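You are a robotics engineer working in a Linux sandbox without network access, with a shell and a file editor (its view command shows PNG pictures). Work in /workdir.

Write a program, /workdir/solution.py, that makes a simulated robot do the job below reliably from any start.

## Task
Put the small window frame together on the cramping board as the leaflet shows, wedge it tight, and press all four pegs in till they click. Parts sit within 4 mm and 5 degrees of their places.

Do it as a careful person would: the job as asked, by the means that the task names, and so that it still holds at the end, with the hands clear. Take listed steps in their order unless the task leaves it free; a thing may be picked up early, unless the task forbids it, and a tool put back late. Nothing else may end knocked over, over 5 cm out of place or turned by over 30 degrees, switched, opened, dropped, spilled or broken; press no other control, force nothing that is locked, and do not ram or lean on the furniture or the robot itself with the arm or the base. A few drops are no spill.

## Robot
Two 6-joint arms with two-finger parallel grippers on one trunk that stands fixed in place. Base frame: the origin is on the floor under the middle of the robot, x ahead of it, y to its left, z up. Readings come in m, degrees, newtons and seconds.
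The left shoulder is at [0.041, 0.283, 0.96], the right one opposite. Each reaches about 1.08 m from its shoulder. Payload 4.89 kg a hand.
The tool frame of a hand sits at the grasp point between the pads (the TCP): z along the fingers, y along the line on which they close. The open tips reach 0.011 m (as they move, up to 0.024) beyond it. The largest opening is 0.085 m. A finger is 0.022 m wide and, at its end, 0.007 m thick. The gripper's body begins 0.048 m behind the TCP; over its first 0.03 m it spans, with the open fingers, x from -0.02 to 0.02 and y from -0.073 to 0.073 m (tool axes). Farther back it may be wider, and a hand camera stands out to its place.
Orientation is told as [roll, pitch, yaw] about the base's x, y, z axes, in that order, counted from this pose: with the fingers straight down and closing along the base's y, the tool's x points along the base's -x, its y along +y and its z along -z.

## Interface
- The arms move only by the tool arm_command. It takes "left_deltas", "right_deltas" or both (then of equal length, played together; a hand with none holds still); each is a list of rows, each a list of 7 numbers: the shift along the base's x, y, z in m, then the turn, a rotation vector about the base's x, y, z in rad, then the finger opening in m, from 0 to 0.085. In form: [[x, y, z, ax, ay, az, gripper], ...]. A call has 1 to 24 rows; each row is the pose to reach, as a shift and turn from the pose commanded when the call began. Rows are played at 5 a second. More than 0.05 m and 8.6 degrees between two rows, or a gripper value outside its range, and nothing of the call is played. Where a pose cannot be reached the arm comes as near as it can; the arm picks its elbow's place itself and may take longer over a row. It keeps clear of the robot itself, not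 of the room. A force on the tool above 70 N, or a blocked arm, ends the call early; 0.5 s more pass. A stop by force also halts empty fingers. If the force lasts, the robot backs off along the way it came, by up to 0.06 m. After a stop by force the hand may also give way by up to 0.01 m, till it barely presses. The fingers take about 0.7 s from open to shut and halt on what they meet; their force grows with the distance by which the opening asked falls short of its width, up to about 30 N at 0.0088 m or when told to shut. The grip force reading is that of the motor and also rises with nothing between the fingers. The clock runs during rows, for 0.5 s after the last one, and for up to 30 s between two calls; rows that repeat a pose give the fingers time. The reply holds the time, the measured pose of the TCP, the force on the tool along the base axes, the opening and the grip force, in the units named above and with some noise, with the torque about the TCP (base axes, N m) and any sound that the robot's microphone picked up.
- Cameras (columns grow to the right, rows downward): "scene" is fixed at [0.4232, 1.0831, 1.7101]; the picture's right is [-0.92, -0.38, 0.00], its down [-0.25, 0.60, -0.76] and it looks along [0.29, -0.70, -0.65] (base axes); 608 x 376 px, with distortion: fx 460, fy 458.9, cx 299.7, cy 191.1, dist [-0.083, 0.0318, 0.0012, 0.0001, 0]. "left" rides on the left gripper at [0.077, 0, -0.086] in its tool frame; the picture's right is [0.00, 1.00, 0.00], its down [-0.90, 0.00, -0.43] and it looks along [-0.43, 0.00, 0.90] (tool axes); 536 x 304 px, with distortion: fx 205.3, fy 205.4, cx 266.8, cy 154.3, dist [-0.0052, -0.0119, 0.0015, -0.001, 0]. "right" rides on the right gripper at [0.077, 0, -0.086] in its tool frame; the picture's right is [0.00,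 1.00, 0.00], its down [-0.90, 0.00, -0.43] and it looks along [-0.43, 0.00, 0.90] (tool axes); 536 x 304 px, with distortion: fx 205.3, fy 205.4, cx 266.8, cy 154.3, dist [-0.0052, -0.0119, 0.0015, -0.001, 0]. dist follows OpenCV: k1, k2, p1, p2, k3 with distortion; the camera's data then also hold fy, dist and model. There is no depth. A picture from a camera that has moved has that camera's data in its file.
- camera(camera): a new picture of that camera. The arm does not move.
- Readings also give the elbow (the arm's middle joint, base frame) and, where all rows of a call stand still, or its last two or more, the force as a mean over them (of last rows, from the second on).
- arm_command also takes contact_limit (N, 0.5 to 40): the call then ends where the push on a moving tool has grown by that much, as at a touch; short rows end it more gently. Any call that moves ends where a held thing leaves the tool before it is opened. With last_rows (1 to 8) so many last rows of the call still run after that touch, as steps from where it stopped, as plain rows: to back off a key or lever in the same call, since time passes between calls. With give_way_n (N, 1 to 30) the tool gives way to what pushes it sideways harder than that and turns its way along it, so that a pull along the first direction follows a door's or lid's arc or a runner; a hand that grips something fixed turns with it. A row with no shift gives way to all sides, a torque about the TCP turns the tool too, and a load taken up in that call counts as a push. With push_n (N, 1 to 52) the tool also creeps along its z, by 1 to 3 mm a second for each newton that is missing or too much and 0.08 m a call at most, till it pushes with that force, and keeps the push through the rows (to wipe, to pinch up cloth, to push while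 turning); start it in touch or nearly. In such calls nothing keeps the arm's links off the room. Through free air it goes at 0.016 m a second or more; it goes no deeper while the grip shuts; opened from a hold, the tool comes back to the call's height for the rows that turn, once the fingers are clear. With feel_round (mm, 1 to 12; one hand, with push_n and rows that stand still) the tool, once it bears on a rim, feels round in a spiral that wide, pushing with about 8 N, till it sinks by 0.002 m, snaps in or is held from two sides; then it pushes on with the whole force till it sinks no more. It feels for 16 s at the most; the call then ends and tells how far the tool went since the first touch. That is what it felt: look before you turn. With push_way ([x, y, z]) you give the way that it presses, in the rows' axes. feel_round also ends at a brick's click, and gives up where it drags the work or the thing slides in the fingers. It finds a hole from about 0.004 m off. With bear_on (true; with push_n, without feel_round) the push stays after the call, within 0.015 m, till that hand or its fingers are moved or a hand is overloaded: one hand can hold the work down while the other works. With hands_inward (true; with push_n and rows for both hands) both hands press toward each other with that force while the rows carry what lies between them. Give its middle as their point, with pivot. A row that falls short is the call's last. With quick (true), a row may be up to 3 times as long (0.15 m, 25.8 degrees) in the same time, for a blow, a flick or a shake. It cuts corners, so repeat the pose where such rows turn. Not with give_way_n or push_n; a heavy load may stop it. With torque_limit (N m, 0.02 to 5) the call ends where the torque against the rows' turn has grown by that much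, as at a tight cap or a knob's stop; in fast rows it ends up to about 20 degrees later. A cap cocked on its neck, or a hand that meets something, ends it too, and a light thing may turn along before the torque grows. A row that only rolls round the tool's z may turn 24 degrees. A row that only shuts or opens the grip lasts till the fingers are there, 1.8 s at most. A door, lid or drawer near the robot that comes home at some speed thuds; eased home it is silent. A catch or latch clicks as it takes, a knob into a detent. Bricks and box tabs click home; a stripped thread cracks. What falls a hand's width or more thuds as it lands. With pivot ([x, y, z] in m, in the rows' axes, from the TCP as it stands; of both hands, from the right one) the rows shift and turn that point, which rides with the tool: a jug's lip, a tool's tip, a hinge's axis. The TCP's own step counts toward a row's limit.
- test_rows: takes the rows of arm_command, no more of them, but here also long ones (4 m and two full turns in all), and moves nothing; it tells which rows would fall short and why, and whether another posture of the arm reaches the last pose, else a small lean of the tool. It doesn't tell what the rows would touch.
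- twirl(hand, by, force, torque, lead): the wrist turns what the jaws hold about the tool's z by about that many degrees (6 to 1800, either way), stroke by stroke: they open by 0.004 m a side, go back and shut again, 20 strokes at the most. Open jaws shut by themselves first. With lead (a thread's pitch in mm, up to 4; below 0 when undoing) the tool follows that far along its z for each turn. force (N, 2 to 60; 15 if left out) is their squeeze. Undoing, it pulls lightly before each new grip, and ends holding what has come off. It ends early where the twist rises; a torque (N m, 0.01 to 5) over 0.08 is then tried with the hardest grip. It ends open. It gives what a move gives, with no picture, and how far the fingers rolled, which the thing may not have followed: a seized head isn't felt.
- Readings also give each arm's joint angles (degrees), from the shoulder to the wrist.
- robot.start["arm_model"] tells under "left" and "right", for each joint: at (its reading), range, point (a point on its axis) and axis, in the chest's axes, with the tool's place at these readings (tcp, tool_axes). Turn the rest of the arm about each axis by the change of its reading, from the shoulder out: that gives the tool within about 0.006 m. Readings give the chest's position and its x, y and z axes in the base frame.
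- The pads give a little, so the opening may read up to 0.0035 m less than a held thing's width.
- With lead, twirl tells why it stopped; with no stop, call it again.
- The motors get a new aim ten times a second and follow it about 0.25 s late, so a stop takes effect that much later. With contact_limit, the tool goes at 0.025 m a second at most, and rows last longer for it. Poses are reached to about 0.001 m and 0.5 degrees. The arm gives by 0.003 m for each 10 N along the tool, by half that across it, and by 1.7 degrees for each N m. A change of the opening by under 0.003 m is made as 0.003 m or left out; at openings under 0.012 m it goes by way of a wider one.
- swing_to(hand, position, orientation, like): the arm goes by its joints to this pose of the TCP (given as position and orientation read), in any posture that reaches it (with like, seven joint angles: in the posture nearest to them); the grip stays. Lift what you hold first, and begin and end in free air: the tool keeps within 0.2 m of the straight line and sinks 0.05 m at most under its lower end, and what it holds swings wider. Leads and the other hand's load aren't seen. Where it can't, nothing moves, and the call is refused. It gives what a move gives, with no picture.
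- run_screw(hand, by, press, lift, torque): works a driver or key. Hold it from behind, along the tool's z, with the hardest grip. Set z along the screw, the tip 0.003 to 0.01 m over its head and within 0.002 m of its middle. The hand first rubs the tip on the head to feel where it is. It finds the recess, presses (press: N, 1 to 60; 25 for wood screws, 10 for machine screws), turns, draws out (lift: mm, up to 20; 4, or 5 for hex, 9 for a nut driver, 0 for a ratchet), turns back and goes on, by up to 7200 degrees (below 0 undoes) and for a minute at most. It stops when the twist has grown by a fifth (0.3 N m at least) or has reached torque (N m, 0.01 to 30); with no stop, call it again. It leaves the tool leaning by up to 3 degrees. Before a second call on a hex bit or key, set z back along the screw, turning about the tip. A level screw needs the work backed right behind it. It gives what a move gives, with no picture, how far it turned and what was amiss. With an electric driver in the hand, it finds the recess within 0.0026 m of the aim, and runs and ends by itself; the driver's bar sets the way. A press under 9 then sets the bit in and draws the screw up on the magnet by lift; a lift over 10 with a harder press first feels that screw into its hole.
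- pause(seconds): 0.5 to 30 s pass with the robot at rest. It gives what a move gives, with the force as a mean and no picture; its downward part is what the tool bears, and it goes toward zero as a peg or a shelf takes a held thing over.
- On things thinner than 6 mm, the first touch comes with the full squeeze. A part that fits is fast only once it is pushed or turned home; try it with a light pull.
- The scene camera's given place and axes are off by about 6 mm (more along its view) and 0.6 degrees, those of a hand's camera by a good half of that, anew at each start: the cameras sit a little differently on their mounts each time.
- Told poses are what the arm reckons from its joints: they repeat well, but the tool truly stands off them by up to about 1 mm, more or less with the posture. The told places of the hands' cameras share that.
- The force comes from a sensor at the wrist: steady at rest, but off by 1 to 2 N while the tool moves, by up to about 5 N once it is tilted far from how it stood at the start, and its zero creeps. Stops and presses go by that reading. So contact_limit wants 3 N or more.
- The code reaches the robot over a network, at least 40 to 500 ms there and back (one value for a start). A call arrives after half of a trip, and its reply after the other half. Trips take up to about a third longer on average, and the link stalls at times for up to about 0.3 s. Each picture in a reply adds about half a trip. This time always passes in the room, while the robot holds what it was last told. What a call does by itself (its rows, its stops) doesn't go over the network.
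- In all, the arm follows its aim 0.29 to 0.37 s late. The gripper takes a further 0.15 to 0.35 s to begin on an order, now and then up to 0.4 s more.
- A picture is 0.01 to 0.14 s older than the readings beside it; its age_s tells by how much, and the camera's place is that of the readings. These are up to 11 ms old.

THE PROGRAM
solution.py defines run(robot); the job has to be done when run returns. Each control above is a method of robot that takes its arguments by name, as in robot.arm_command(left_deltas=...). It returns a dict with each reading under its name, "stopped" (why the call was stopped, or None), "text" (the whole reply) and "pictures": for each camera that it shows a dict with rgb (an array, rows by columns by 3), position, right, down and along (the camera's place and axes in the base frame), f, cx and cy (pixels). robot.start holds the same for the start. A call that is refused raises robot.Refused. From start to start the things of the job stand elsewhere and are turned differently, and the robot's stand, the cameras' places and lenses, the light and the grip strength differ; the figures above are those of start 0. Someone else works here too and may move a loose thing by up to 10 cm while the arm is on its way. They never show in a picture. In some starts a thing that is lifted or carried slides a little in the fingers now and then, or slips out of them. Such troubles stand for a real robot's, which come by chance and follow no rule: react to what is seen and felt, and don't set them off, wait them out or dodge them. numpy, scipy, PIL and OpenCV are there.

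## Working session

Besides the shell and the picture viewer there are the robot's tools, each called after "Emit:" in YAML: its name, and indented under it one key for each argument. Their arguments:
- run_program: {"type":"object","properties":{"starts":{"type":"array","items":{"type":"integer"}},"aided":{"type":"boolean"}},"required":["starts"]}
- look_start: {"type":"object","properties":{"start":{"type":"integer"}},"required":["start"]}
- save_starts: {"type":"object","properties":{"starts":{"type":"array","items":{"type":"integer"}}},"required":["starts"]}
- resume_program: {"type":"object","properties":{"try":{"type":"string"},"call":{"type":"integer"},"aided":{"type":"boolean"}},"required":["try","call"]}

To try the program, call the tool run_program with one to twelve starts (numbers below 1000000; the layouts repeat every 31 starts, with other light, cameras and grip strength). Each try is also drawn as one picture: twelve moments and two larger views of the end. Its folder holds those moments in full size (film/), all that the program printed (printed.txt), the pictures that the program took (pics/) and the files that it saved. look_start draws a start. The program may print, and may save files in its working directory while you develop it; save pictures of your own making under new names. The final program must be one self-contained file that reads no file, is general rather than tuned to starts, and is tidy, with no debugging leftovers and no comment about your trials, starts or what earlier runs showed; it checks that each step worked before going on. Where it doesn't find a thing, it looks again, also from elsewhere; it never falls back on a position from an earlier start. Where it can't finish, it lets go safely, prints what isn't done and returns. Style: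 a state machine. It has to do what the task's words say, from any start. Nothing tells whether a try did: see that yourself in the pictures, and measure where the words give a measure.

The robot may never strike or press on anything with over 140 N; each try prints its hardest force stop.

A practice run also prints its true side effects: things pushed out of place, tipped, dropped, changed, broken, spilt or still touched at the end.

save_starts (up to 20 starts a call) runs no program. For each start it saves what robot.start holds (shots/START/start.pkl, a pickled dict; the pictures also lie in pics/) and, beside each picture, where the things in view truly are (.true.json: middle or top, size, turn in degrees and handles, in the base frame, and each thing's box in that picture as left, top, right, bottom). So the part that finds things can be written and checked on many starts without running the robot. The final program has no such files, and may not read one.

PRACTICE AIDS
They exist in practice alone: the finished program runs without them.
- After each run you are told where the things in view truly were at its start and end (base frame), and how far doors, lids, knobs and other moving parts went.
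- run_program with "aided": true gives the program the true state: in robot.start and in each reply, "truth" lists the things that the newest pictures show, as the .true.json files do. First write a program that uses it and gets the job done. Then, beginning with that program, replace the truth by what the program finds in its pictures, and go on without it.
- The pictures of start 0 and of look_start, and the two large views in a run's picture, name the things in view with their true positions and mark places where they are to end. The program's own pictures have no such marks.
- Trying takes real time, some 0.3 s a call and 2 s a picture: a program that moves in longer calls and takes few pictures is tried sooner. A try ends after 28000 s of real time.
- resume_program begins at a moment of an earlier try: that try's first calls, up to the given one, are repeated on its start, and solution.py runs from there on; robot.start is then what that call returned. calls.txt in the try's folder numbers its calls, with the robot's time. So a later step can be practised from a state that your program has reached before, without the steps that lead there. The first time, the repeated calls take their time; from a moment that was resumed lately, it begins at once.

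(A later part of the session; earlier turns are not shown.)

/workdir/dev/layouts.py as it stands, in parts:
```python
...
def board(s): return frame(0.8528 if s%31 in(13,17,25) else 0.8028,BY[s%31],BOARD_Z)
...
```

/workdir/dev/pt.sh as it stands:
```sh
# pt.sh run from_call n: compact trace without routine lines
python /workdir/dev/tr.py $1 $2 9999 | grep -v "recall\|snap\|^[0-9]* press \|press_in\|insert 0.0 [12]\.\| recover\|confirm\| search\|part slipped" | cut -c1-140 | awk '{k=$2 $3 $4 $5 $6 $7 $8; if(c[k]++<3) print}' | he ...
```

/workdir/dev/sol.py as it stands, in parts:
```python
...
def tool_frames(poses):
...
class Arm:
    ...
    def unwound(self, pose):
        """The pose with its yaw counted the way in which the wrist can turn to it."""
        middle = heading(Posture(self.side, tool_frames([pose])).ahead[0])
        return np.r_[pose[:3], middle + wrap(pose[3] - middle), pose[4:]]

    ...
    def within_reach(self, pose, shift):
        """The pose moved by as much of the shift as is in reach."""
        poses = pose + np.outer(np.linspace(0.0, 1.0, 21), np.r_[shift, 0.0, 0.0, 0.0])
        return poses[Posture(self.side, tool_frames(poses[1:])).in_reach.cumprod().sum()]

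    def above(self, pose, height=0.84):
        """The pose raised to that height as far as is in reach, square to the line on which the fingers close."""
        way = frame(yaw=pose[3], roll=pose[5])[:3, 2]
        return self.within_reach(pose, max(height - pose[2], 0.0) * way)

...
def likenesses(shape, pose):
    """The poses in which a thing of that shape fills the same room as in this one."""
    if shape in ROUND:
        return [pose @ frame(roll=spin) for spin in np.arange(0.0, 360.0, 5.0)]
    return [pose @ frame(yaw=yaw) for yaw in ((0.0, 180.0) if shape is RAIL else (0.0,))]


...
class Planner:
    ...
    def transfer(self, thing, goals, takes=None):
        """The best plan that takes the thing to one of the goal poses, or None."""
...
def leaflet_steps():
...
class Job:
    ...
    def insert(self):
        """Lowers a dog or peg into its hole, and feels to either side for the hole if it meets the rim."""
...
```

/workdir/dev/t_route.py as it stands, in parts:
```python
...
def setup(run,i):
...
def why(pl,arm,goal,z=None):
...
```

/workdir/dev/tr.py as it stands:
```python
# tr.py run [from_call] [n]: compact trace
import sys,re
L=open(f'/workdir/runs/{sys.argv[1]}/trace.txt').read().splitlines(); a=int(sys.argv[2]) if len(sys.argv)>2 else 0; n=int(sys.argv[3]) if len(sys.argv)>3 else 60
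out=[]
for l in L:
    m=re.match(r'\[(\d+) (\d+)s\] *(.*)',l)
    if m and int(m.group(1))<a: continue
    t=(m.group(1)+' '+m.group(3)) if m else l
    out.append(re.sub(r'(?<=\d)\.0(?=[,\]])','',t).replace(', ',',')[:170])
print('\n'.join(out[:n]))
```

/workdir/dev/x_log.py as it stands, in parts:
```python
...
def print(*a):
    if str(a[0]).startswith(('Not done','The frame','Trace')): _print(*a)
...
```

```bash
cd /workdir/dev; export OMP_NUM_THREADS=1; cat t_route.py; cat > /tmp/a.py <<'E'
import sys,re; sys.path.insert(0,'/workdir/dev')
from t_route import *
np.set_printoptions(suppress=True,linewidth=200,precision=3)
R=setup('../runs/021_start71',133); print(R)
E
python /tmp/a.py
```

```text
from ds import *
def setup(run,i):
    log=load('/workdir/runs/'+run); v,sc=at(log,i,True)
    s=start_of(run); arms=[Arm(Rob(s%31),n) for n in('left','right')]
    for a in arms:
        mine=a.name==log[i]['hand']
        a.tool=v.tool if mine else tool_frames(a.home); a.aim=a.pose=a.unwound(tool_poses(a.tool))
        a.width=a.opening=v.opening if mine else OPEN
        if mine: me=a
    return log,v,sc,arms,me,Planner(sc,arms)
def why(pl,arm,goal,z=None):
    low = pl.scene.obstacles(arm.held, post=False); load = arm.grasp @ arm.held.shape.boxes if arm.held else None
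    oth=[o for o in pl.arms if o is not arm][0]
    goal=arm.unwound(goal)
    for h in (0,.02,.05,.1,.15):
        zz=max(min(arm.aim[2],goal[2]),0 if arm.held else OVER_ALL)+h
        P=path_through([np.r_[p[:2],max(p[2],zz),p[3:]] for p in (arm.aim,goal)],.015,6.)
        po=Posture(arm.side,tool_frames(P))
        print(round(zz,3),'stretch',np.round([po.stretch[0],po.stretch.max(),po.stretch[-1]],3),'twist',np.round([po.twist[0],po.twist.max(),po.twist[-1]]),
          *[(n,np.round(1000*pl.room(arm,P,arm.opening,o,load)[[0,-1]]),round(1000*pl.room(arm,P,arm.opening,o,load).min())) for n,o in (('low',low),('post',pl.scene.post()),('arm',oth.boxes(oth.pose)))])
if __name__=='__main__':
    log,v,sc,arms,me,pl=setup('016_start16',53)
    dog=[d for d in sc.all(DOG) if not d.upright][0]
    hole=sc.board.pose@leaflet_steps()[5].place
    p=pl.transfer(dog,likenesses(DOG,hole)); print(p.arm.name,np.round(p.start,3),np.round(p.end,3),np.round(me.aim,3))
    axis = tool_frames(p.start)[:3, 2]
    lookout = shifted(p.start, -axis * max(0.05, (p.start[2] - OVER_ALL) / axis[2])); why(pl,p.arm,lookout)
    for run,i,end in (('016_start6',66,[0.701, -0.198, 0.793, 69.965, 10.0, -0.0]),('016_start7',76,[0.707, -0.287, 0.794, -108.036, 25.0, 0.0]),('016_start7',80,[0.707, -0.287, 0.793, -108.005, 25.049, 0.058])):
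        log,v,sc,arms,me,pl=setup(run,i); print(run,me.name,np.round(me.aim,3))
        me.held=min(sc.all(WEDGE),key=lambda t:norm(t.middle-me.aim[:3])); me.grasp=inv(me.tool)@me.held.pose; me.aim=shifted(me.aim,.02*UP)
        why(pl,me,shifted(end,.018*UP))
([{'hand': 'left', 'picture': {'position': array([0.617, 0.079, 1.128]), 'right': array([-0.001,  1.   ,  0.002]), 'down': array([ 0.863, -0.001,  0.505]), 'along': array([ 0.505,  0.002, -0.863]), 'f': 205.3, 'cx': 266.8, 'cy': 154.3, 'fy': 205.4, 'dist': array([-0.005, -0.012,  0.002, -0.001,  0.   ]), 'model': 'radial', 'age_s': 0.101, 'rgb': array([[[ 74,  50,  32],
        [ 73,  50,  30],
        [ 75,  51,  32],
        ...,
        [255, 211, 163],
        [255, 210, 164],
        [255, 212, 167]],

       [[ 72,  48,  30],
        [ 72,  48,  28],
        [ 71,  47,  28],
        ...,
        [251, 204, 158],
        [249, 201, 156],
        [255, 212, 167]],

       [[ 74,  48,  30],
        [ 75,  49,  30],
        [ 75,  50,  31],
        ...,
        [243, 195, 150],
        [240, 191, 146],
        [255, 211, 165]],

       ...,

       [[109,  86,  60],
        [107,  84,  59],
        [110,  87,  61],
        ...,
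        [156, 127,  95],
        [155, 129,  94],
        [153, 125,  93]],

       [[110,  86,  59],
        [112,  88,  63],
        [111,  88,  62],
        ...,
        [159, 130,  96],
        [157, 130,  95],
        [157, 128,  95]],

       [[113,  91,  65],
        [112,  88,  63],
        [112,  89,  63],
        ...,
        [159, 131,  96],
        [157, 130,  96],
        [162, 133, 100]]], shape=(304, 536, 3), dtype=uint8)}, 'tool': array([[-0.996, -0.   ,  0.084,  0.7  ],
       [-0.   ,  1.   ,  0.001,  0.08 ],
       [-0.084,  0.001, -0.996,  1.05 ],
       [ 0.   ,  0.   ,  0.   ,  1.   ]]), 'opening': 0.085, 'truth': [{'name': 'frame stile', 'centre': [0.872, 0.278, 0.755], 'size': [0.3, 0.04, 0.03], 'yaw': -179.0, 'tilt': 0, 'foot_top_z': [0.74, 0.77]}, {'name': 'frame rail', 'centre': [0.72, -0.152, 0.755], 'size': [0.17, 0.044, 0.03], 'yaw': 8.0, 'tilt': 0, 'foot_top_z': [0.74, 0.77]}, {'name': 'cramp wedge', 'centre': [0.716, 0.584, 0.752], 'size': [0.1, 0.028, 0.024], 'yaw': -178.0, 'tilt': 0, 'foot_top_z': [0.74, 0.764]}, {'name': 'frame stile', 'centre': [0.887, 0.439, 0.755], 'size': [0.3, 0.04, 0.03], 'yaw': 172.0, 'tilt': 0, 'foot_top_z': [0.74, 0.77]}, {'name': 'frame rail', 'centre': [0.74, -0.283, 0.755], 'size': [0.17, 0.044, 0.03], 'yaw': -132.0, 'tilt': 0, 'foot_top_z': [0.74, 0.77]}, {'name': 'cramp wedge', 'centre': [0.951, 0.59, 0.752], 'size': [0.1, 0.028, 0.024], 'yaw': -30.0, 'tilt': 0, 'foot_top_z': [0.74, 0.764]}, {'name': 'round dog', 'centre': [0.984, -0.231, 0.77], 'size': [0.024, 0.024, 0.06], 'yaw': -119.0, 'tilt': 0, 'foot_top_z': [0.74, 0.8]}, {'name': 'round dog', 'centre': [0.793, -0.417, 0.77], 'size': [0.024, 0.024, 0.06], 'yaw': -158.0, 'tilt': 0, 'foot_top_z': [0.74, 0.8]}, {'name': 'frame peg', 'centre': [0.889, -0.174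, 0.773], 'size': [0.01, 0.01, 0.05], 'yaw': 0.0, 'tilt': 0, 'foot_top_z': [0.748, 0.798]}, {'name': 'frame peg', 'centre': [0.889, -0.218, 0.773], 'size': [0.01, 0.01, 0.05], 'yaw': 0.0, 'tilt': 0, 'foot_top_z': [0.748, 0.798]}, {'name': 'frame peg', 'centre': [0.889, -0.262, 0.773], 'size': [0.01, 0.01, 0.05], 'yaw': 0.0, 'tilt': 0, 'foot_top_z': [0.748, 0.798]}, {'name': 'frame peg', 'centre': [0.889, -0.306, 0.773], 'size': [0.01, 0.01, 0.05], 'yaw': 0.0, 'tilt': 0, 'foot_top_z': [0.748, 0.798]}, {'name': 'power switch', 'centre': [0.394, -0.62, 0.875], 'handles': [[0.386, -0.62, 0.875]], 'moves': 'turns', 'axis': [1.0, 0.0, 0.0], 'pivot': [0.4, -0.62, 0.875], 'now': 90.0, 'shut_open': [0.0, 90.0]}, {'name': 'planer plug', 'centre': [0.433, -0.56, 0.62], 'size': [0.036, 0.04, 0.045], 'yaw': -90.0, 'tilt': 90, 'foot_top_z': [0.6, 0.64]}], 'time': 10.0, 'mount': array([[1., 0., 0., 0.],
       [0., 1., 0., 0.],
       [0., 0., 1., 0.],
       [0., 0., 0., 1.]]), 'grey': array([0., 0., 0.]), 'n': 4, 'things': None, 'surveyed': None, 'png': '/workdir/runs/../runs/021_start71/pics/005_left.png'}, {'hand': 'left', 'picture': {'position': array([0.721, 0.1  , 1.081]), 'right': array([-0.001,  1.   ,  0.004]), 'down': array([ 0.901, -0.001,  0.433]), 'along': array([ 0.433,  0.004, -0.901]), 'f': 205.3, 'cx': 266.8, 'cy': 154.3, 'fy': 205.4, 'dist': array([-0.005, -0.012,  0.002, -0.001,  0.   ]), 'model': 'radial', 'age_s': 0.119, 'rgb': array([[[ 93,  91,  72],
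        [ 98,  97,  75],
        [ 98,  97,  77],
        ...,
        [121, 127, 105],
        [124, 127, 107],
        [123, 127, 106]],

       [[ 93,  93,  72],
        [ 92,  93,  71],
        [ 97,  95,  74],
        ...,
        [126, 130, 109],
        [124, 128, 107],
        [126, 130, 108]],

       [[ 95,  94,  74],
        [ 93,  93,  72],
        [ 97,  96,  76],
        ...,
        [129, 133, 113],
        [128, 132, 111],
        [128, 133, 111]],

       ...,

       [[112,  89,  65],
        [110,  87,  64],
        [111,  87,  64],
        ...,
        [147, 121,  91],
        [148, 123,  93],
        [148, 121,  89]],

       [[117,  95,  71],
        [112,  89,  66],
        [109,  86,  64],
        ...,
        [152, 126,  95],
        [149, 126,  94],
        [150, 123,  91]],

       [[123, 100,  77],
        [112,  91,  67],
        [109,  88,  64],
        ...,
        [153, 127,  97],
        [150, 125,  93],
        [155, 129,  95]]], shape=(304, 536, 3), dtype=uint8)}, 'tool': array([[-1.   , -0.   ,  0.002,  0.798],
       [-0.   ,  1.   ,  0.003,  0.1  ],
       [-0.002,  0.003, -1.   ,  0.996],
       [ 0.   ,  0.   ,  0.   ,  1.   ]]), 'opening': 0.085, 'truth': [{'name': 'frame stile', 'centre': [0.872, 0.278, 0.755], 'size': [0.3, 0.04, 0.03], 'yaw': -179.0, 'tilt': 0, 'foot_top_z': [0.74, 0.77]}, {'name': 'frame rail', 'centre': [0.72, -0.152, 0.755], 'size': [0.17, 0.044, 0.03], 'yaw': 8.0, 'tilt': 0, 'foot_top_z': [0.74, 0.77]}, {'name': 'cramp wedge', 'centre': [0.716, 0.584, 0.752], 'size': [0.1, 0.028, 0.024], 'yaw': -178.0, 'tilt': 0, 'foot_top_z': [0.74, 0.764]}, {'name': 'frame stile', 'centre': [0.887, 0.439, 0.755], 'size': [0.3, 0.04, 0.03], 'yaw': 172.0, 'tilt': 0, 'foot_top_z': [0.74, 0.77]}, {'name': 'frame rail', 'centre':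 [0.74, -0.283, 0.755], 'size': [0.17, 0.044, 0.03], 'yaw': -132.0, 'tilt': 0, 'foot_top_z': [0.74, 0.77]}, {'name': 'cramp wedge', 'centre': [0.951, 0.59, 0.752], 'size': [0.1, 0.028, 0.024], 'yaw': -30.0, 'tilt': 0, 'foot_top_z': [0.74, 0.764]}, {'name': 'round dog', 'centre': [0.984, -0.231, 0.77], 'size': [0.024, 0.024, 0.06], 'yaw': -119.0, 'tilt': 0, 'foot_top_z': [0.74, 0.8]}, {'name': 'round dog', 'centre': [0.793, -0.417, 0.77], 'size': [0.024, 0.024, 0.06], 'yaw': -158.0, 'tilt': 0, 'foot_top_z': [0.74, 0.8]}, {'name': 'frame peg', 'centre': [0.889, -0.174, 0.773], 'size': [0.01, 0.01, 0.05], 'yaw': 0.0, 'tilt': 0, 'foot_top_z': [0.748, 0.798]}, {'name': 'frame peg', 'centre': [0.889, -0.218, 0.773], 'size': [0.01, 0.01, 0.05], 'yaw': 0.0, 'tilt': 0, 'foot_top_z': [0.748, 0.798]}, {'name': 'frame peg', 'centre': [0.889, -0.262, 0.773], 'size': [0.01, 0.01, 0.05], 'yaw': 0.0, 'tilt': 0, 'foot_top_z': [0.748, 0.798]}, {'name': 'frame peg', 'centre': [0.889, -0.306, 0.773], 'size': [0.01, 0.01, 0.05], 'yaw': 0.0, 'tilt': 0, 'foot_top_z': [0.748, 0.798]}, {'name': 'power switch', 'centre': [0.394, -0.62, 0.875], 'handles': [[0.386, -0.62, 0.875]], 'moves': 'turns', 'axis': [1.0, 0.0, 0.0], 'pivot': [0.4, -0.62, 0.875], 'now': 90.0, 'shut_open': [0.0, 90.0]}, {'name': 'leaflet', 'centre': [1.123, -0.002, 0.873], 'size': [0.42, 0.193, 0.265], 'yaw': -92.0, 'tilt': 0, 'foot_top_z': [0.74, 1.005]}, {'name': 'planer plug', 'centre': [0.433, -0.56, 0.62], 'size': [0.036, 0.04, 0.045], 'yaw': -90.0, 'tilt': 90, 'foot_top_z': [0.6, 0.64]}, {'name': 'peg block', 'centre': [0.913, -0.24, 0.752], 'size': [0.18, 0.095, 0.024], 'yaw': -90.0, 'tilt': 0, 'foot_top_z': [0.74, 0.764]}], 'time': 12.6, 'mount': array([[1., 0., 0., 0.],
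       [0., 1., 0., 0.],
       [0., 0., 1., 0.],
       [0., 0., 0., 1.]]), 'grey': array([0., 0., 0.]), 'n': 6, 'things': [('board', array([[ 1.   ,  0.001,  0.   ,  0.801],
       [-0.001,  1.   , -0.   ,  0.07 ],
       [-0.   ,  0.   ,  1.   ,  0.762],
       [ 0.   ,  0.   ,  0.   ,  1.   ]]), False)], 'surveyed': array([[ 1.   ,  0.001,  0.   ,  0.801],
       [-0.001,  1.   , -0.   ,  0.07 ],
       [-0.   ,  0.   ,  1.   ,  0.762],
       [ 0.   ,  0.   ,  0.   ,  1.   ]]), 'png': '/workdir/runs/../runs/021_start71/pics/008_left.png'}, {'hand': 'left', 'picture': {'position': array([0.764, 0.135, 1.032]), 'right': array([0.966, 0.259, 0.004]), 'down': array([ 0.232, -0.872,  0.43 ]), 'along': array([ 0.115, -0.415, -0.903]), 'f': 205.3, 'cx': 266.8, 'cy': 154.3, 'fy': 205.4, 'dist': array([-0.005, -0.012,  0.002, -0.001,  0.   ]), 'model': 'radial', 'age_s': 0.127, 'rgb': array([[[190, 149, 116],
        [199, 155, 122],
        [192, 147, 112],
        ...,
        [ 86,  86,  70],
        [ 94,  96,  77],
        [ 95, 100,  82]],

       [[192, 151, 118],
        [193, 150, 116],
        [189, 147, 110],
        ...,
        [ 85,  86,  70],
        [ 95,  98,  79],
        [102, 104,  86]],

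       [[197, 156, 123],
        [189, 148, 114],
        [188, 146, 111],
        ...,
        [ 88,  90,  73],
        [ 93,  97,  77],
        [ 95, 100,  81]],

       ...,

       [[133, 105,  74],
        [130, 100,  71],
        [130, 101,  73],
        ...,
        [225, 193, 166],
        [224, 193, 166],
        [225, 193, 167]],

       [[128,  98,  69],
        [129,  99,  70],
        [130,  99,  72],
        ...,
        [221, 190, 164],
        [224, 192, 165],
        [225, 193, 166]],

       [[127,  96,  68],
        [130,  99,  71],
        [133, 102,  75],
        ...,
        [224, 191, 165],
        [226, 194, 167],
        [222, 192, 167]]], shape=(304, 536, 3), dtype=uint8)}, 'tool': array([[-0.259,  0.966,  0.002,  0.784],
       [ 0.966,  0.259,  0.001,  0.061],
       [ 0.001,  0.003, -1.   ,  0.947],
       [ 0.   ,  0.   ,  0.   ,  1.   ]]), 'opening': 0.085, 'truth': [{'name': 'frame stile', 'centre': [0.872, 0.278, 0.755], 'size': [0.3, 0.04, 0.03], 'yaw': -179.0, 'tilt': 0, 'foot_top_z': [0.74, 0.77]}, {'name': 'frame rail', 'centre': [0.72, -0.152, 0.755], 'size': [0.17, 0.044, 0.03], 'yaw': 8.0, 'tilt': 0, 'foot_top_z': [0.74, 0.77]}, {'name': 'cramp wedge', 'centre': [0.716, 0.584, 0.752], 'size': [0.1, 0.028, 0.024], 'yaw': -178.0, 'tilt': 0, 'foot_top_z': [0.74, 0.764]}, {'name': 'frame stile', 'centre': [0.887, 0.439, 0.755], 'size': [0.3, 0.04, 0.03], 'yaw': 172.0, 'tilt': 0, 'foot_top_z': [0.74, 0.77]}, {'name': 'frame rail', 'centre': [0.74, -0.283, 0.755], 'size': [0.17, 0.044, 0.03], 'yaw': -132.0, 'tilt': 0, 'foot_top_z': [0.74, 0.77]}, {'name': 'cramp wedge', 'centre': [0.951, 0.59, 0.752], 'size': [0.1, 0.028, 0.024], 'yaw': -30.0, 'tilt': 0, 'foot_top_z': [0.74, 0.764]}, {'name': 'round dog', 'centre': [0.984, -0.231, 0.77],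 'size': [0.024, 0.024, 0.06], 'yaw': -119.0, 'tilt': 0, 'foot_top_z': [0.74, 0.8]}, {'name': 'round dog', 'centre': [0.793, -0.417, 0.77], 'size': [0.024, 0.024, 0.06], 'yaw': -158.0, 'tilt': 0, 'foot_top_z': [0.74, 0.8]}, {'name': 'frame peg', 'centre': [0.889, -0.174, 0.773], 'size': [0.01, 0.01, 0.05], 'yaw': 0.0, 'tilt': 0, 'foot_top_z': [0.748, 0.798]}, {'name': 'frame peg', 'centre': [0.889, -0.218, 0.773], 'size': [0.01, 0.01, 0.05], 'yaw': 0.0, 'tilt': 0, 'foot_top_z': [0.748, 0.798]}, {'name': 'frame peg', 'centre': [0.889, -0.262, 0.773], 'size': [0.01, 0.01, 0.05], 'yaw': 0.0, 'tilt': 0, 'foot_top_z': [0.748, 0.798]}, {'name': 'frame peg', 'centre': [0.889, -0.306, 0.773], 'size': [0.01, 0.01, 0.05], 'yaw': 0.0, 'tilt': 0, 'foot_top_z': [0.748, 0.798]}, {'name': 'power switch', 'centre': [0.394, -0.62, 0.875], 'handles': [[0.386, -0.62, 0.875]], 'moves': 'turns', 'axis': [1.0, 0.0, 0.0], 'pivot': [0.4, -0.62, 0.875], 'now': 90.0, 'shut_open': [0.0, 90.0]}, {'name': 'leaflet', 'centre': [1.123, -0.002, 0.873], 'size': [0.42, 0.193, 0.265], 'yaw': -92.0, 'tilt': 0, 'foot_top_z': [0.74, 1.005]}, {'name': 'peg block', 'centre': [0.913, -0.24, 0.752], 'size': [0.18, 0.095, 0.024], 'yaw': -90.0, 'tilt': 0, 'foot_top_z': [0.74, 0.764]}, {'name': 'planer plug', 'centre': [0.433, -0.56, 0.62], 'size': [0.036, 0.04, 0.045], 'yaw': -90.0, 'tilt': 90, 'foot_top_z': [0.6, 0.64]}], 'time': 16.4, 'mount': array([[1., 0., 0., 0.],
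       [0., 1., 0., 0.],
       [0., 0., 1., 0.],
       [0., 0., 0., 1.]]), 'grey': array([0., 0., 0.]), 'n': 8, 'things': [('board', array([[ 1.   ,  0.001,  0.   ,  0.801],
       [-0.001,  1.   , -0.   ,  0.07 ],
       [-0.   ,  0.   ,  1.   ,  0.762],
       [ 0.   ,  0.   ,  0.   ,  1.   ]]), False)], 'surveyed': array([[ 1.   ,  0.001,  0.   ,  0.801],
       [-0.001,  1.   , -0.   ,  0.07 ],
       [-0.   ,  0.   ,  1.   ,  0.762],
       [ 0.   ,  0.   ,  0.   ,  1.   ]]), 'png': '/workdir/runs/../runs/021_start71/pics/010_left.png'}, {'hand': 'left', 'picture': {'position': array([0.683, 0.15 , 0.955]), 'right': array([ 0.001,  1.   , -0.   ]), 'down': array([ 0.902, -0.001,  0.432]), 'along': array([ 0.432, -0.001, -0.902]), 'f': 205.3, 'cx': 266.8, 'cy': 154.3, 'fy': 205.4, 'dist': array([-0.005, -0.012,  0.002, -0.001,  0.   ]), 'model': 'radial', 'age_s': 0.102, 'rgb': array([[[106, 109,  86],
< truncated lines 207-19400 >
... -0.264, -0.004,  0.732],
       [-0.264,  0.965, -0.002, -0.192],
       [ 0.005, -0.   , -1.   ,  0.853],
       [ 0.   ,  0.   ,  0.   ,  1.   ]]), 'opening': 0.085, 'truth': [{'name': 'frame stile', 'centre': [0.758, 0.071, 0.777], 'size': [0.3, 0.04, 0.03], 'yaw': -90.0, 'tilt': 0, 'foot_top_z': [0.762, 0.792]}, {'name': 'frame rail', 'centre': [0.833, -0.025, 0.777], 'size': [0.17, 0.044, 0.03], 'yaw': 0.0, 'tilt': 0, 'foot_top_z': [0.762, 0.792]}, {'name': 'cramp wedge', 'centre': [0.728, 0.158, 0.774], 'size': [0.1, 0.028, 0.024], 'yaw': -95.0, 'tilt': 0, 'foot_top_z': [0.762, 0.786]}, {'name': 'frame stile', 'centre': [0.908, 0.07, 0.777], 'size': [0.3, 0.04, 0.03], 'yaw': 90.0, 'tilt': 0, 'foot_top_z': [0.762, 0.792]}, {'name': 'frame rail', 'centre': [0.833, 0.166, 0.777], 'size': [0.17, 0.044, 0.03], 'yaw': 180.0, 'tilt':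 0, 'foot_top_z': [0.762, 0.792]}, {'name': 'cramp wedge', 'centre': [0.728, -0.012, 0.774], 'size': [0.1, 0.028, 0.024], 'yaw': -95.0, 'tilt': 0, 'foot_top_z': [0.762, 0.786]}, {'name': 'round dog', 'centre': [0.705, -0.015, 0.772], 'size': [0.024, 0.024, 0.06], 'yaw': -99.0, 'tilt': 0, 'foot_top_z': [0.742, 0.802]}, {'name': 'round dog', 'centre': [0.705, 0.155, 0.772], 'size': [0.024, 0.024, 0.06], 'yaw': -25.0, 'tilt': 0, 'foot_top_z': [0.742, 0.802]}, {'name': 'frame peg', 'centre': [0.763, 0.166, 0.791], 'size': [0.01, 0.01, 0.05], 'yaw': 143.0, 'tilt': 0, 'foot_top_z': [0.766, 0.816]}, {'name': 'frame peg', 'centre': [0.703, -0.2, 0.745], 'size': [0.01, 0.01, 0.05], 'yaw': 46.0, 'tilt': 90, 'foot_top_z': [0.738, 0.752]}, {'name': 'peg block', 'centre': [0.913, -0.24, 0.752], 'size': [0.18, 0.095, 0.024], 'yaw': -90.0, 'tilt': 0, 'foot_top_z': [0.74, 0.764]}, {'name': 'leaflet', 'centre': [1.123, -0.002, 0.873], 'size': [0.42, 0.193, 0.265], 'yaw': -92.0, 'tilt': 0, 'foot_top_z': [0.74, 1.005]}], 'time': 1667.7, 'mount': array([[ 1.   ,  0.004,  0.001,  0.001],
       [-0.004,  1.   , -0.003,  0.002],
       [-0.001,  0.003,  1.   ,  0.002],
       [ 0.   ,  0.   ,  0.   ,  1.   ]]), 'grey': array([0.062, 5.086, 0.126], dtype=float32), 'n': 610, 'things': [('board', array([[ 1.   , -0.   , -0.   ,  0.804],
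       [ 0.   ,  1.   , -0.   ,  0.07 ],
       [ 0.   ,  0.   ,  1.   ,  0.762],
       [ 0.   ,  0.   ,  0.   ,  1.   ]]), False), ('leaflet', array([[ 0.502,  0.031, -0.864,  1.027],
       [-0.017,  1.   ,  0.026,  0.001],
       [ 0.865,  0.002,  0.502,  0.745],
       [ 0.   ,  0.   ,  0.   ,  1.   ]]), False), ('stile', array([[ 0.001, -1.   , -0.   ,  0.909],
       [ 1.   ,  0.001, -0.   ,  0.07 ],
       [ 0.   , -0.   ,  1.   ,  0.777],
       [ 0.   ,  0.   ,  0.   ,  1.   ]]), False), ('stile', array([[-0.001,  1.   , -0.   ,  0.759],
       [-1.   , -0.001, -0.   ,  0.071],
       [-0.   ,  0.   ,  1.   ,  0.777],
       [ 0.   ,  0.   ,  0.   ,  1.   ]]), False), ('rail', array([[ 1.   ,  0.001, -0.   ,  0.835],
       [-0.001,  1.   , -0.   ,  0.166],
       [ 0.   ,  0.   ,  1.   ,  0.777],
       [ 0.   ,  0.   ,  0.   ,  1.   ]]), False), ('rail', array([[ 1.   , -0.   , -0.   ,  0.833],
       [ 0.   ,  1.   , -0.   , -0.024],
       [ 0.   ,  0.   ,  1.   ,  0.777],
       [ 0.   ,  0.   ,  0.   ,  1.   ]]), False), ('peg block', array([[-0.004,  1.   , -0.   ,  0.914],
       [-1.   , -0.004, -0.   , -0.239],
       [-0.   ,  0.   ,  1.   ,  0.752],
       [ 0.   ,  0.   ,  0.   ,  1.   ]]), False), ('wedge', array([[-0.086,  0.996, -0.   ,  0.729],
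       [-0.996, -0.086, -0.   , -0.012],
       [-0.   ,  0.   ,  1.   ,  0.774],
       [ 0.   ,  0.   ,  0.   ,  1.   ]]), False), ('wedge', array([[-0.082,  0.997, -0.   ,  0.729],
       [-0.997, -0.082, -0.   ,  0.159],
       [-0.   ,  0.   ,  1.   ,  0.774],
       [ 0.   ,  0.   ,  0.   ,  1.   ]]), False), ('dog', array([[-0.   , -0.   , -1.   ,  0.707],
       [-0.   ,  1.   , -0.   ,  0.156],
       [ 1.   ,  0.   , -0.   ,  0.77 ],
       [ 0.   ,  0.   ,  0.   ,  1.   ]]), False), ('dog', array([[-0.   , -0.   , -1.   ,  0.707],
       [-0.   ,  1.   , -0.   , -0.014],
       [ 1.   ,  0.   , -0.   ,  0.771],
       [ 0.   ,  0.   ,  0.   ,  1.   ]]), False), ('peg', array([[-0.   , -1.   , -0.001,  0.904],
       [-0.   ,  0.001, -1.   ,  0.165],
       [ 1.   , -0.   , -0.   ,  0.791],
       [ 0.   ,  0.   ,  0.   ,  1.   ]]), False), ('peg', array([[-0.   ,  1.   ,  0.001,  0.764],
       [-0.   , -0.001,  1.   ,  0.166],
       [ 1.   ,  0.   ,  0.   ,  0.791],
       [ 0.   ,  0.   ,  0.   ,  1.   ]]), False), ('peg', array([[-0.   , -1.   , -0.001,  0.904],
       [-0.   ,  0.001, -1.   , -0.025],
       [ 1.   , -0.   , -0.   ,  0.792],
       [ 0.   ,  0.   ,  0.   ,  1.   ]]), False), ('peg', array([[ 0.721,  0.67 ,  0.179,  0.704],
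       [-0.693,  0.696,  0.187, -0.199],
       [-0.   , -0.259,  0.966,  0.745],
       [ 0.   ,  0.   ,  0.   ,  1.   ]]), False)], 'surveyed': array([[ 1.   , -0.001, -0.   ,  0.804],
       [ 0.001,  1.   , -0.   ,  0.07 ],
       [ 0.   ,  0.   ,  1.   ,  0.762],
       [ 0.   ,  0.   ,  0.   ,  1.   ]]), 'png': '/workdir/runs/../runs/021_start71/pics/666_right.png'}, {'hand': 'right', 'picture': {'position': array([ 0.658, -0.212,  0.94 ]), 'right': array([-0.263,  0.965,  0.001]), 'down': array([0.872, 0.238, 0.427]), 'along': array([ 0.412,  0.113, -0.904]), 'f': 205.3, 'cx': 266.8, 'cy': 154.3, 'fy': 205.4, 'dist': array([-0.005, -0.012,  0.002, -0.001,  0.   ]), 'model': 'radial', 'age_s': 0.106, 'rgb': array([[[ 77,  82,  68],
        [ 77,  82,  68],
        [ 76,  83,  68],
        ...,
        [255, 255, 233],
        [255, 255, 234],
        [255, 255, 234]],

       [[ 78,  84,  70],
        [ 78,  84,  70],
        [ 78,  85,  70],
        ...,
        [254, 255, 232],
        [255, 255, 234],
        [255, 255, 235]],

       [[ 79,  86,  71],
        [ 78,  85,  70],
        [ 78,  85,  70],
        ...,
        [254, 254, 230],
        [254, 255, 232],
        [255, 255, 234]],

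       ...,

       [[109, 100,  78],
        [109, 100,  78],
        [109,  99,  78],
        ...,
        [115, 132, 117],
        [115, 132, 116],
        [115, 132, 116]],

       [[109,  99,  78],
        [108,  99,  77],
        [109, 100,  79],
        ...,
        [114, 131, 116],
        [114, 130, 115],
        [115, 131, 115]],

       [[110, 100,  79],
        [109, 100,  77],
        [109, 100,  78],
        ...,
        [112, 129, 114],
        [112, 129, 114],
        [111, 129, 113]]], shape=(304, 536, 3), dtype=uint8)}, 'tool': array([[-0.965, -0.264, -0.004,  0.732],
       [-0.264,  0.965, -0.002, -0.192],
       [ 0.005, -0.   , -1.   ,  0.853],
       [ 0.   ,  0.   ,  0.   ,  1.   ]]), 'opening': 0.085, 'truth': [{'name': 'frame stile', 'centre': [0.758, 0.071, 0.777], 'size': [0.3, 0.04, 0.03], 'yaw': -90.0, 'tilt': 0, 'foot_top_z': [0.762, 0.792]}, {'name': 'frame rail', 'centre': [0.833, -0.025, 0.777], 'size': [0.17, 0.044, 0.03], 'yaw': 0.0, 'tilt': 0, 'foot_top_z': [0.762, 0.792]}, {'name': 'cramp wedge', 'centre': [0.728, 0.158, 0.774], 'size': [0.1, 0.028, 0.024], 'yaw': -95.0, 'tilt': 0, 'foot_top_z': [0.762, 0.786]}, {'name': 'frame stile', 'centre': [0.908, 0.07, 0.777], 'size': [0.3, 0.04, 0.03], 'yaw': 90.0, 'tilt': 0, 'foot_top_z': [0.762, 0.792]}, {'name': 'frame rail', 'centre': [0.833, 0.166, 0.777], 'size': [0.17, 0.044, 0.03], 'yaw': 180.0, 'tilt': 0, 'foot_top_z': [0.762, 0.792]}, {'name': 'cramp wedge', 'centre': [0.728, -0.012, 0.774], 'size': [0.1, 0.028, 0.024], 'yaw': -95.0, 'tilt': 0, 'foot_top_z': [0.762, 0.786]}, {'name': 'round dog', 'centre': [0.705, -0.015, 0.772], 'size': [0.024, 0.024, 0.06], 'yaw': -99.0, 'tilt': 0, 'foot_top_z': [0.742, 0.802]}, {'name': 'round dog', 'centre': [0.705, 0.155, 0.772], 'size': [0.024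, 0.024, 0.06], 'yaw': -25.0, 'tilt': 0, 'foot_top_z': [0.742, 0.802]}, {'name': 'frame peg', 'centre': [0.763, 0.166, 0.791], 'size': [0.01, 0.01, 0.05], 'yaw': 143.0, 'tilt': 0, 'foot_top_z': [0.766, 0.816]}, {'name': 'frame peg', 'centre': [0.703, -0.2, 0.745], 'size': [0.01, 0.01, 0.05], 'yaw': 46.0, 'tilt': 90, 'foot_top_z': [0.738, 0.752]}, {'name': 'peg block', 'centre': [0.913, -0.24, 0.752], 'size': [0.18, 0.095, 0.024], 'yaw': -90.0, 'tilt': 0, 'foot_top_z': [0.74, 0.764]}, {'name': 'leaflet', 'centre': [1.123, -0.002, 0.873], 'size': [0.42, 0.193, 0.265], 'yaw': -92.0, 'tilt': 0, 'foot_top_z': [0.74, 1.005]}], 'time': 1667.7, 'mount': array([[ 1.   ,  0.004,  0.001,  0.001],
       [-0.004,  1.   , -0.003,  0.002],
       [-0.001,  0.003,  1.   ,  0.002],
       [ 0.   ,  0.   ,  0.   ,  1.   ]]), 'grey': array([0.062, 5.086, 0.126], dtype=float32), 'n': 611, 'things': [('board', array([[ 1.   , -0.   , -0.   ,  0.804],
       [ 0.   ,  1.   , -0.   ,  0.07 ],
       [ 0.   ,  0.   ,  1.   ,  0.762],
       [ 0.   ,  0.   ,  0.   ,  1.   ]]), False), ('leaflet', array([[ 0.502,  0.031, -0.864,  1.027],
       [-0.017,  1.   ,  0.026,  0.001],
       [ 0.865,  0.002,  0.502,  0.745],
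       [ 0.   ,  0.   ,  0.   ,  1.   ]]), False), ('stile', array([[ 0.001, -1.   , -0.   ,  0.909],
       [ 1.   ,  0.001, -0.   ,  0.07 ],
       [ 0.   , -0.   ,  1.   ,  0.777],
       [ 0.   ,  0.   ,  0.   ,  1.   ]]), False), ('stile', array([[-0.001,  1.   , -0.   ,  0.759],
       [-1.   , -0.001, -0.   ,  0.071],
       [-0.   ,  0.   ,  1.   ,  0.777],
       [ 0.   ,  0.   ,  0.   ,  1.   ]]), False), ('rail', array([[ 1.   ,  0.001, -0.   ,  0.835],
       [-0.001,  1.   , -0.   ,  0.166],
       [ 0.   ,  0.   ,  1.   ,  0.777],
       [ 0.   ,  0.   ,  0.   ,  1.   ]]), False), ('rail', array([[ 1.   , -0.   , -0.   ,  0.833],
       [ 0.   ,  1.   , -0.   , -0.024],
       [ 0.   ,  0.   ,  1.   ,  0.777],
       [ 0.   ,  0.   ,  0.   ,  1.   ]]), False), ('peg block', array([[-0.004,  1.   , -0.   ,  0.914],
       [-1.   , -0.004, -0.   , -0.239],
       [-0.   ,  0.   ,  1.   ,  0.752],
       [ 0.   ,  0.   ,  0.   ,  1.   ]]), False), ('wedge', array([[-0.086,  0.996, -0.   ,  0.729],
       [-0.996, -0.086, -0.   , -0.012],
       [-0.   ,  0.   ,  1.   ,  0.774],
       [ 0.   ,  0.   ,  0.   ,  1.   ]]), False), ('wedge', array([[-0.082,  0.997, -0.   ,  0.729],
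       [-0.997, -0.082, -0.   ,  0.159],
       [-0.   ,  0.   ,  1.   ,  0.774],
       [ 0.   ,  0.   ,  0.   ,  1.   ]]), False), ('dog', array([[-0.   , -0.   , -1.   ,  0.707],
       [-0.   ,  1.   , -0.   ,  0.156],
       [ 1.   ,  0.   , -0.   ,  0.77 ],
       [ 0.   ,  0.   ,  0.   ,  1.   ]]), False), ('dog', array([[-0.   , -0.   , -1.   ,  0.707],
       [-0.   ,  1.   , -0.   , -0.014],
       [ 1.   ,  0.   , -0.   ,  0.771],
       [ 0.   ,  0.   ,  0.   ,  1.   ]]), False), ('peg', array([[-0.   , -1.   , -0.001,  0.904],
       [-0.   ,  0.001, -1.   ,  0.165],
       [ 1.   , -0.   , -0.   ,  0.791],
       [ 0.   ,  0.   ,  0.   ,  1.   ]]), False), ('peg', array([[-0.   ,  1.   ,  0.001,  0.764],
       [-0.   , -0.001,  1.   ,  0.166],
       [ 1.   ,  0.   ,  0.   ,  0.791],
       [ 0.   ,  0.   ,  0.   ,  1.   ]]), False), ('peg', array([[-0.   , -1.   , -0.001,  0.904],
       [-0.   ,  0.001, -1.   , -0.025],
       [ 1.   , -0.   , -0.   ,  0.792],
       [ 0.   ,  0.   ,  0.   ,  1.   ]]), False), ('peg', array([[ 0.721,  0.67 ,  0.179,  0.704],
       [-0.693,  0.696,  0.187, -0.199],
       [-0.   , -0.259,  0.966,  0.745],
       [ 0.   ,  0.   ,  0.   ,  1.   ]]), False)], 'surveyed': array([[ 1.   , -0.001, -0.   ,  0.804],
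       [ 0.001,  1.   , -0.   ,  0.07 ],
       [ 0.   ,  0.   ,  1.   ,  0.762],
       [ 0.   ,  0.   ,  0.   ,  1.   ]]), 'after': [('board', array([[ 1.   , -0.   , -0.   ,  0.804],
       [ 0.   ,  1.   , -0.   ,  0.07 ],
       [ 0.   ,  0.   ,  1.   ,  0.762],
       [ 0.   ,  0.   ,  0.   ,  1.   ]]), False), ('leaflet', array([[ 0.502,  0.031, -0.864,  1.027],
       [-0.017,  1.   ,  0.026,  0.001],
       [ 0.865,  0.002,  0.502,  0.745],
       [ 0.   ,  0.   ,  0.   ,  1.   ]]), False), ('stile', array([[ 0.001, -1.   , -0.   ,  0.909],
       [ 1.   ,  0.001, -0.   ,  0.07 ],
       [ 0.   , -0.   ,  1.   ,  0.777],
       [ 0.   ,  0.   ,  0.   ,  1.   ]]), False), ('stile', array([[-0.001,  1.   , -0.   ,  0.759],
       [-1.   , -0.001, -0.   ,  0.071],
       [-0.   ,  0.   ,  1.   ,  0.777],
       [ 0.   ,  0.   ,  0.   ,  1.   ]]), False), ('rail', array([[ 1.   ,  0.001, -0.   ,  0.835],
       [-0.001,  1.   , -0.   ,  0.166],
       [ 0.   ,  0.   ,  1.   ,  0.777],
       [ 0.   ,  0.   ,  0.   ,  1.   ]]), False), ('rail', array([[ 1.   , -0.   , -0.   ,  0.833],
       [ 0.   ,  1.   , -0.   , -0.024],
       [ 0.   ,  0.   ,  1.   ,  0.777],
       [ 0.   ,  0.   ,  0.   ,  1.   ]]), False), ('peg block', array([[-0.004,  1.   , -0.   ,  0.914],
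       [-1.   , -0.004, -0.   , -0.239],
       [-0.   ,  0.   ,  1.   ,  0.752],
       [ 0.   ,  0.   ,  0.   ,  1.   ]]), False), ('wedge', array([[-0.086,  0.996, -0.   ,  0.729],
       [-0.996, -0.086, -0.   , -0.012],
       [-0.   ,  0.   ,  1.   ,  0.774],
       [ 0.   ,  0.   ,  0.   ,  1.   ]]), False), ('wedge', array([[-0.082,  0.997, -0.   ,  0.729],
       [-0.997, -0.082, -0.   ,  0.159],
       [-0.   ,  0.   ,  1.   ,  0.774],
       [ 0.   ,  0.   ,  0.   ,  1.   ]]), False), ('dog', array([[-0.   , -0.   , -1.   ,  0.707],
       [-0.   ,  1.   , -0.   ,  0.156],
       [ 1.   ,  0.   , -0.   ,  0.77 ],
       [ 0.   ,  0.   ,  0.   ,  1.   ]]), False), ('dog', array([[-0.   , -0.   , -1.   ,  0.707],
       [-0.   ,  1.   , -0.   , -0.014],
       [ 1.   ,  0.   , -0.   ,  0.771],
       [ 0.   ,  0.   ,  0.   ,  1.   ]]), False), ('peg', array([[-0.   , -1.   , -0.001,  0.904],
       [-0.   ,  0.001, -1.   ,  0.165],
       [ 1.   , -0.   , -0.   ,  0.791],
       [ 0.   ,  0.   ,  0.   ,  1.   ]]), False), ('peg', array([[-0.   ,  1.   ,  0.001,  0.764],
       [-0.   , -0.001,  1.   ,  0.166],
       [ 1.   ,  0.   ,  0.   ,  0.791],
       [ 0.   ,  0.   ,  0.   ,  1.   ]]), False), ('peg', array([[-0.   , -1.   , -0.001,  0.904],
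       [-0.   ,  0.001, -1.   , -0.025],
       [ 1.   , -0.   , -0.   ,  0.792],
       [ 0.   ,  0.   ,  0.   ,  1.   ]]), False), ('peg', array([[ 0.721,  0.669,  0.179,  0.704],
       [-0.693,  0.697,  0.187, -0.199],
       [-0.   , -0.259,  0.966,  0.745],
       [ 0.   ,  0.   ,  0.   ,  1.   ]]), False)], 'png': '/workdir/runs/../runs/021_start71/pics/667_right.png'}], <sol.View object at 0x7f80a9d341a0>, <sol.Scene object at 0x7f80a9d34830>, [<sol.Arm object at 0x7f8094c0c1a0>, <sol.Arm object at 0x7f8094b60b90>], <sol.Arm object at 0x7f8094b60b90>, <sol.Planner object at 0x7f8094c0c2f0>)
```

```bash
cd /workdir/dev; export OMP_NUM_THREADS=1; cat > /tmp/a.py <<'E'
import sys,re; sys.path.insert(0,'/workdir/dev')
from t_route import *
np.set_printoptions(suppress=True,linewidth=200,precision=3)
log,v,sc,arms,me,pl=setup('021_start71',133)
peg=[d for d in sc.all(PEG) if not d.upright][0]
hole=sc.board.pose@leaflet_steps()[11].place
p=pl.transfer(peg,likenesses(PEG,hole)); print(p.arm.name,p.cost,np.round(p.start,3),np.round(p.end,3),np.round(me.aim,3),p.arm.unwound(p.start))
axis = tool_frames(p.start)[:3, 2]
lookout = p.arm.above(p.arm.within_reach(p.start, -axis * max(0.05, (p.start[2] - OVER_ALL) / axis[2])),OVER_ALL); print(lookout); why(pl,p.arm,lookout)
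E
python /tmp/a.py 2>&1 | tail -8 | cut -c1-250
```

```text
right 5.9251077138603945 [  0.727  -0.222   0.767 -43.923 -45.      0.   ] [ 0.743 -0.032  0.824 20.005 45.     0.   ] [ 0.732 -0.192  0.854 15.289 -0.269 -0.024] [  0.727  -0.222   0.767 -43.923 -45.      0.   ]
[  0.791  -0.283   0.855 -43.923 -45.      0.   ]
0.855 stretch [0.613 0.777 0.777] twist [ 7. 27. 27.] ('low', array([30., 30.]), 30) ('post', array([30., 11.]), 11) ('arm', array([30., 30.]), 30)
0.875 stretch [0.618 0.78  0.78 ] twist [ 7. 27. 27.] ('low', array([30., 30.]), 30) ('post', array([30., 11.]), 11) ('arm', array([30., 30.]), 30)
0.905 stretch [0.626 0.786 0.786] twist [ 7. 27. 27.] ('low', array([30., 30.]), 30) ('post', array([30., 11.]), 11) ('arm', array([30., 30.]), 30)
0.955 stretch [0.643 0.799 0.799] twist [ 7. 27. 27.] ('low', array([30., 30.]), 30) ('post', array([30., 11.]), 11) ('arm', array([30., 30.]), 30)
1.005 stretch [0.663 0.815 0.815] twist [ 7. 27. 27.] ('low', array([30., 30.]), 30) ('post', array([30., 11.]), 11) ('arm', array([30., 30.]), 30)
```

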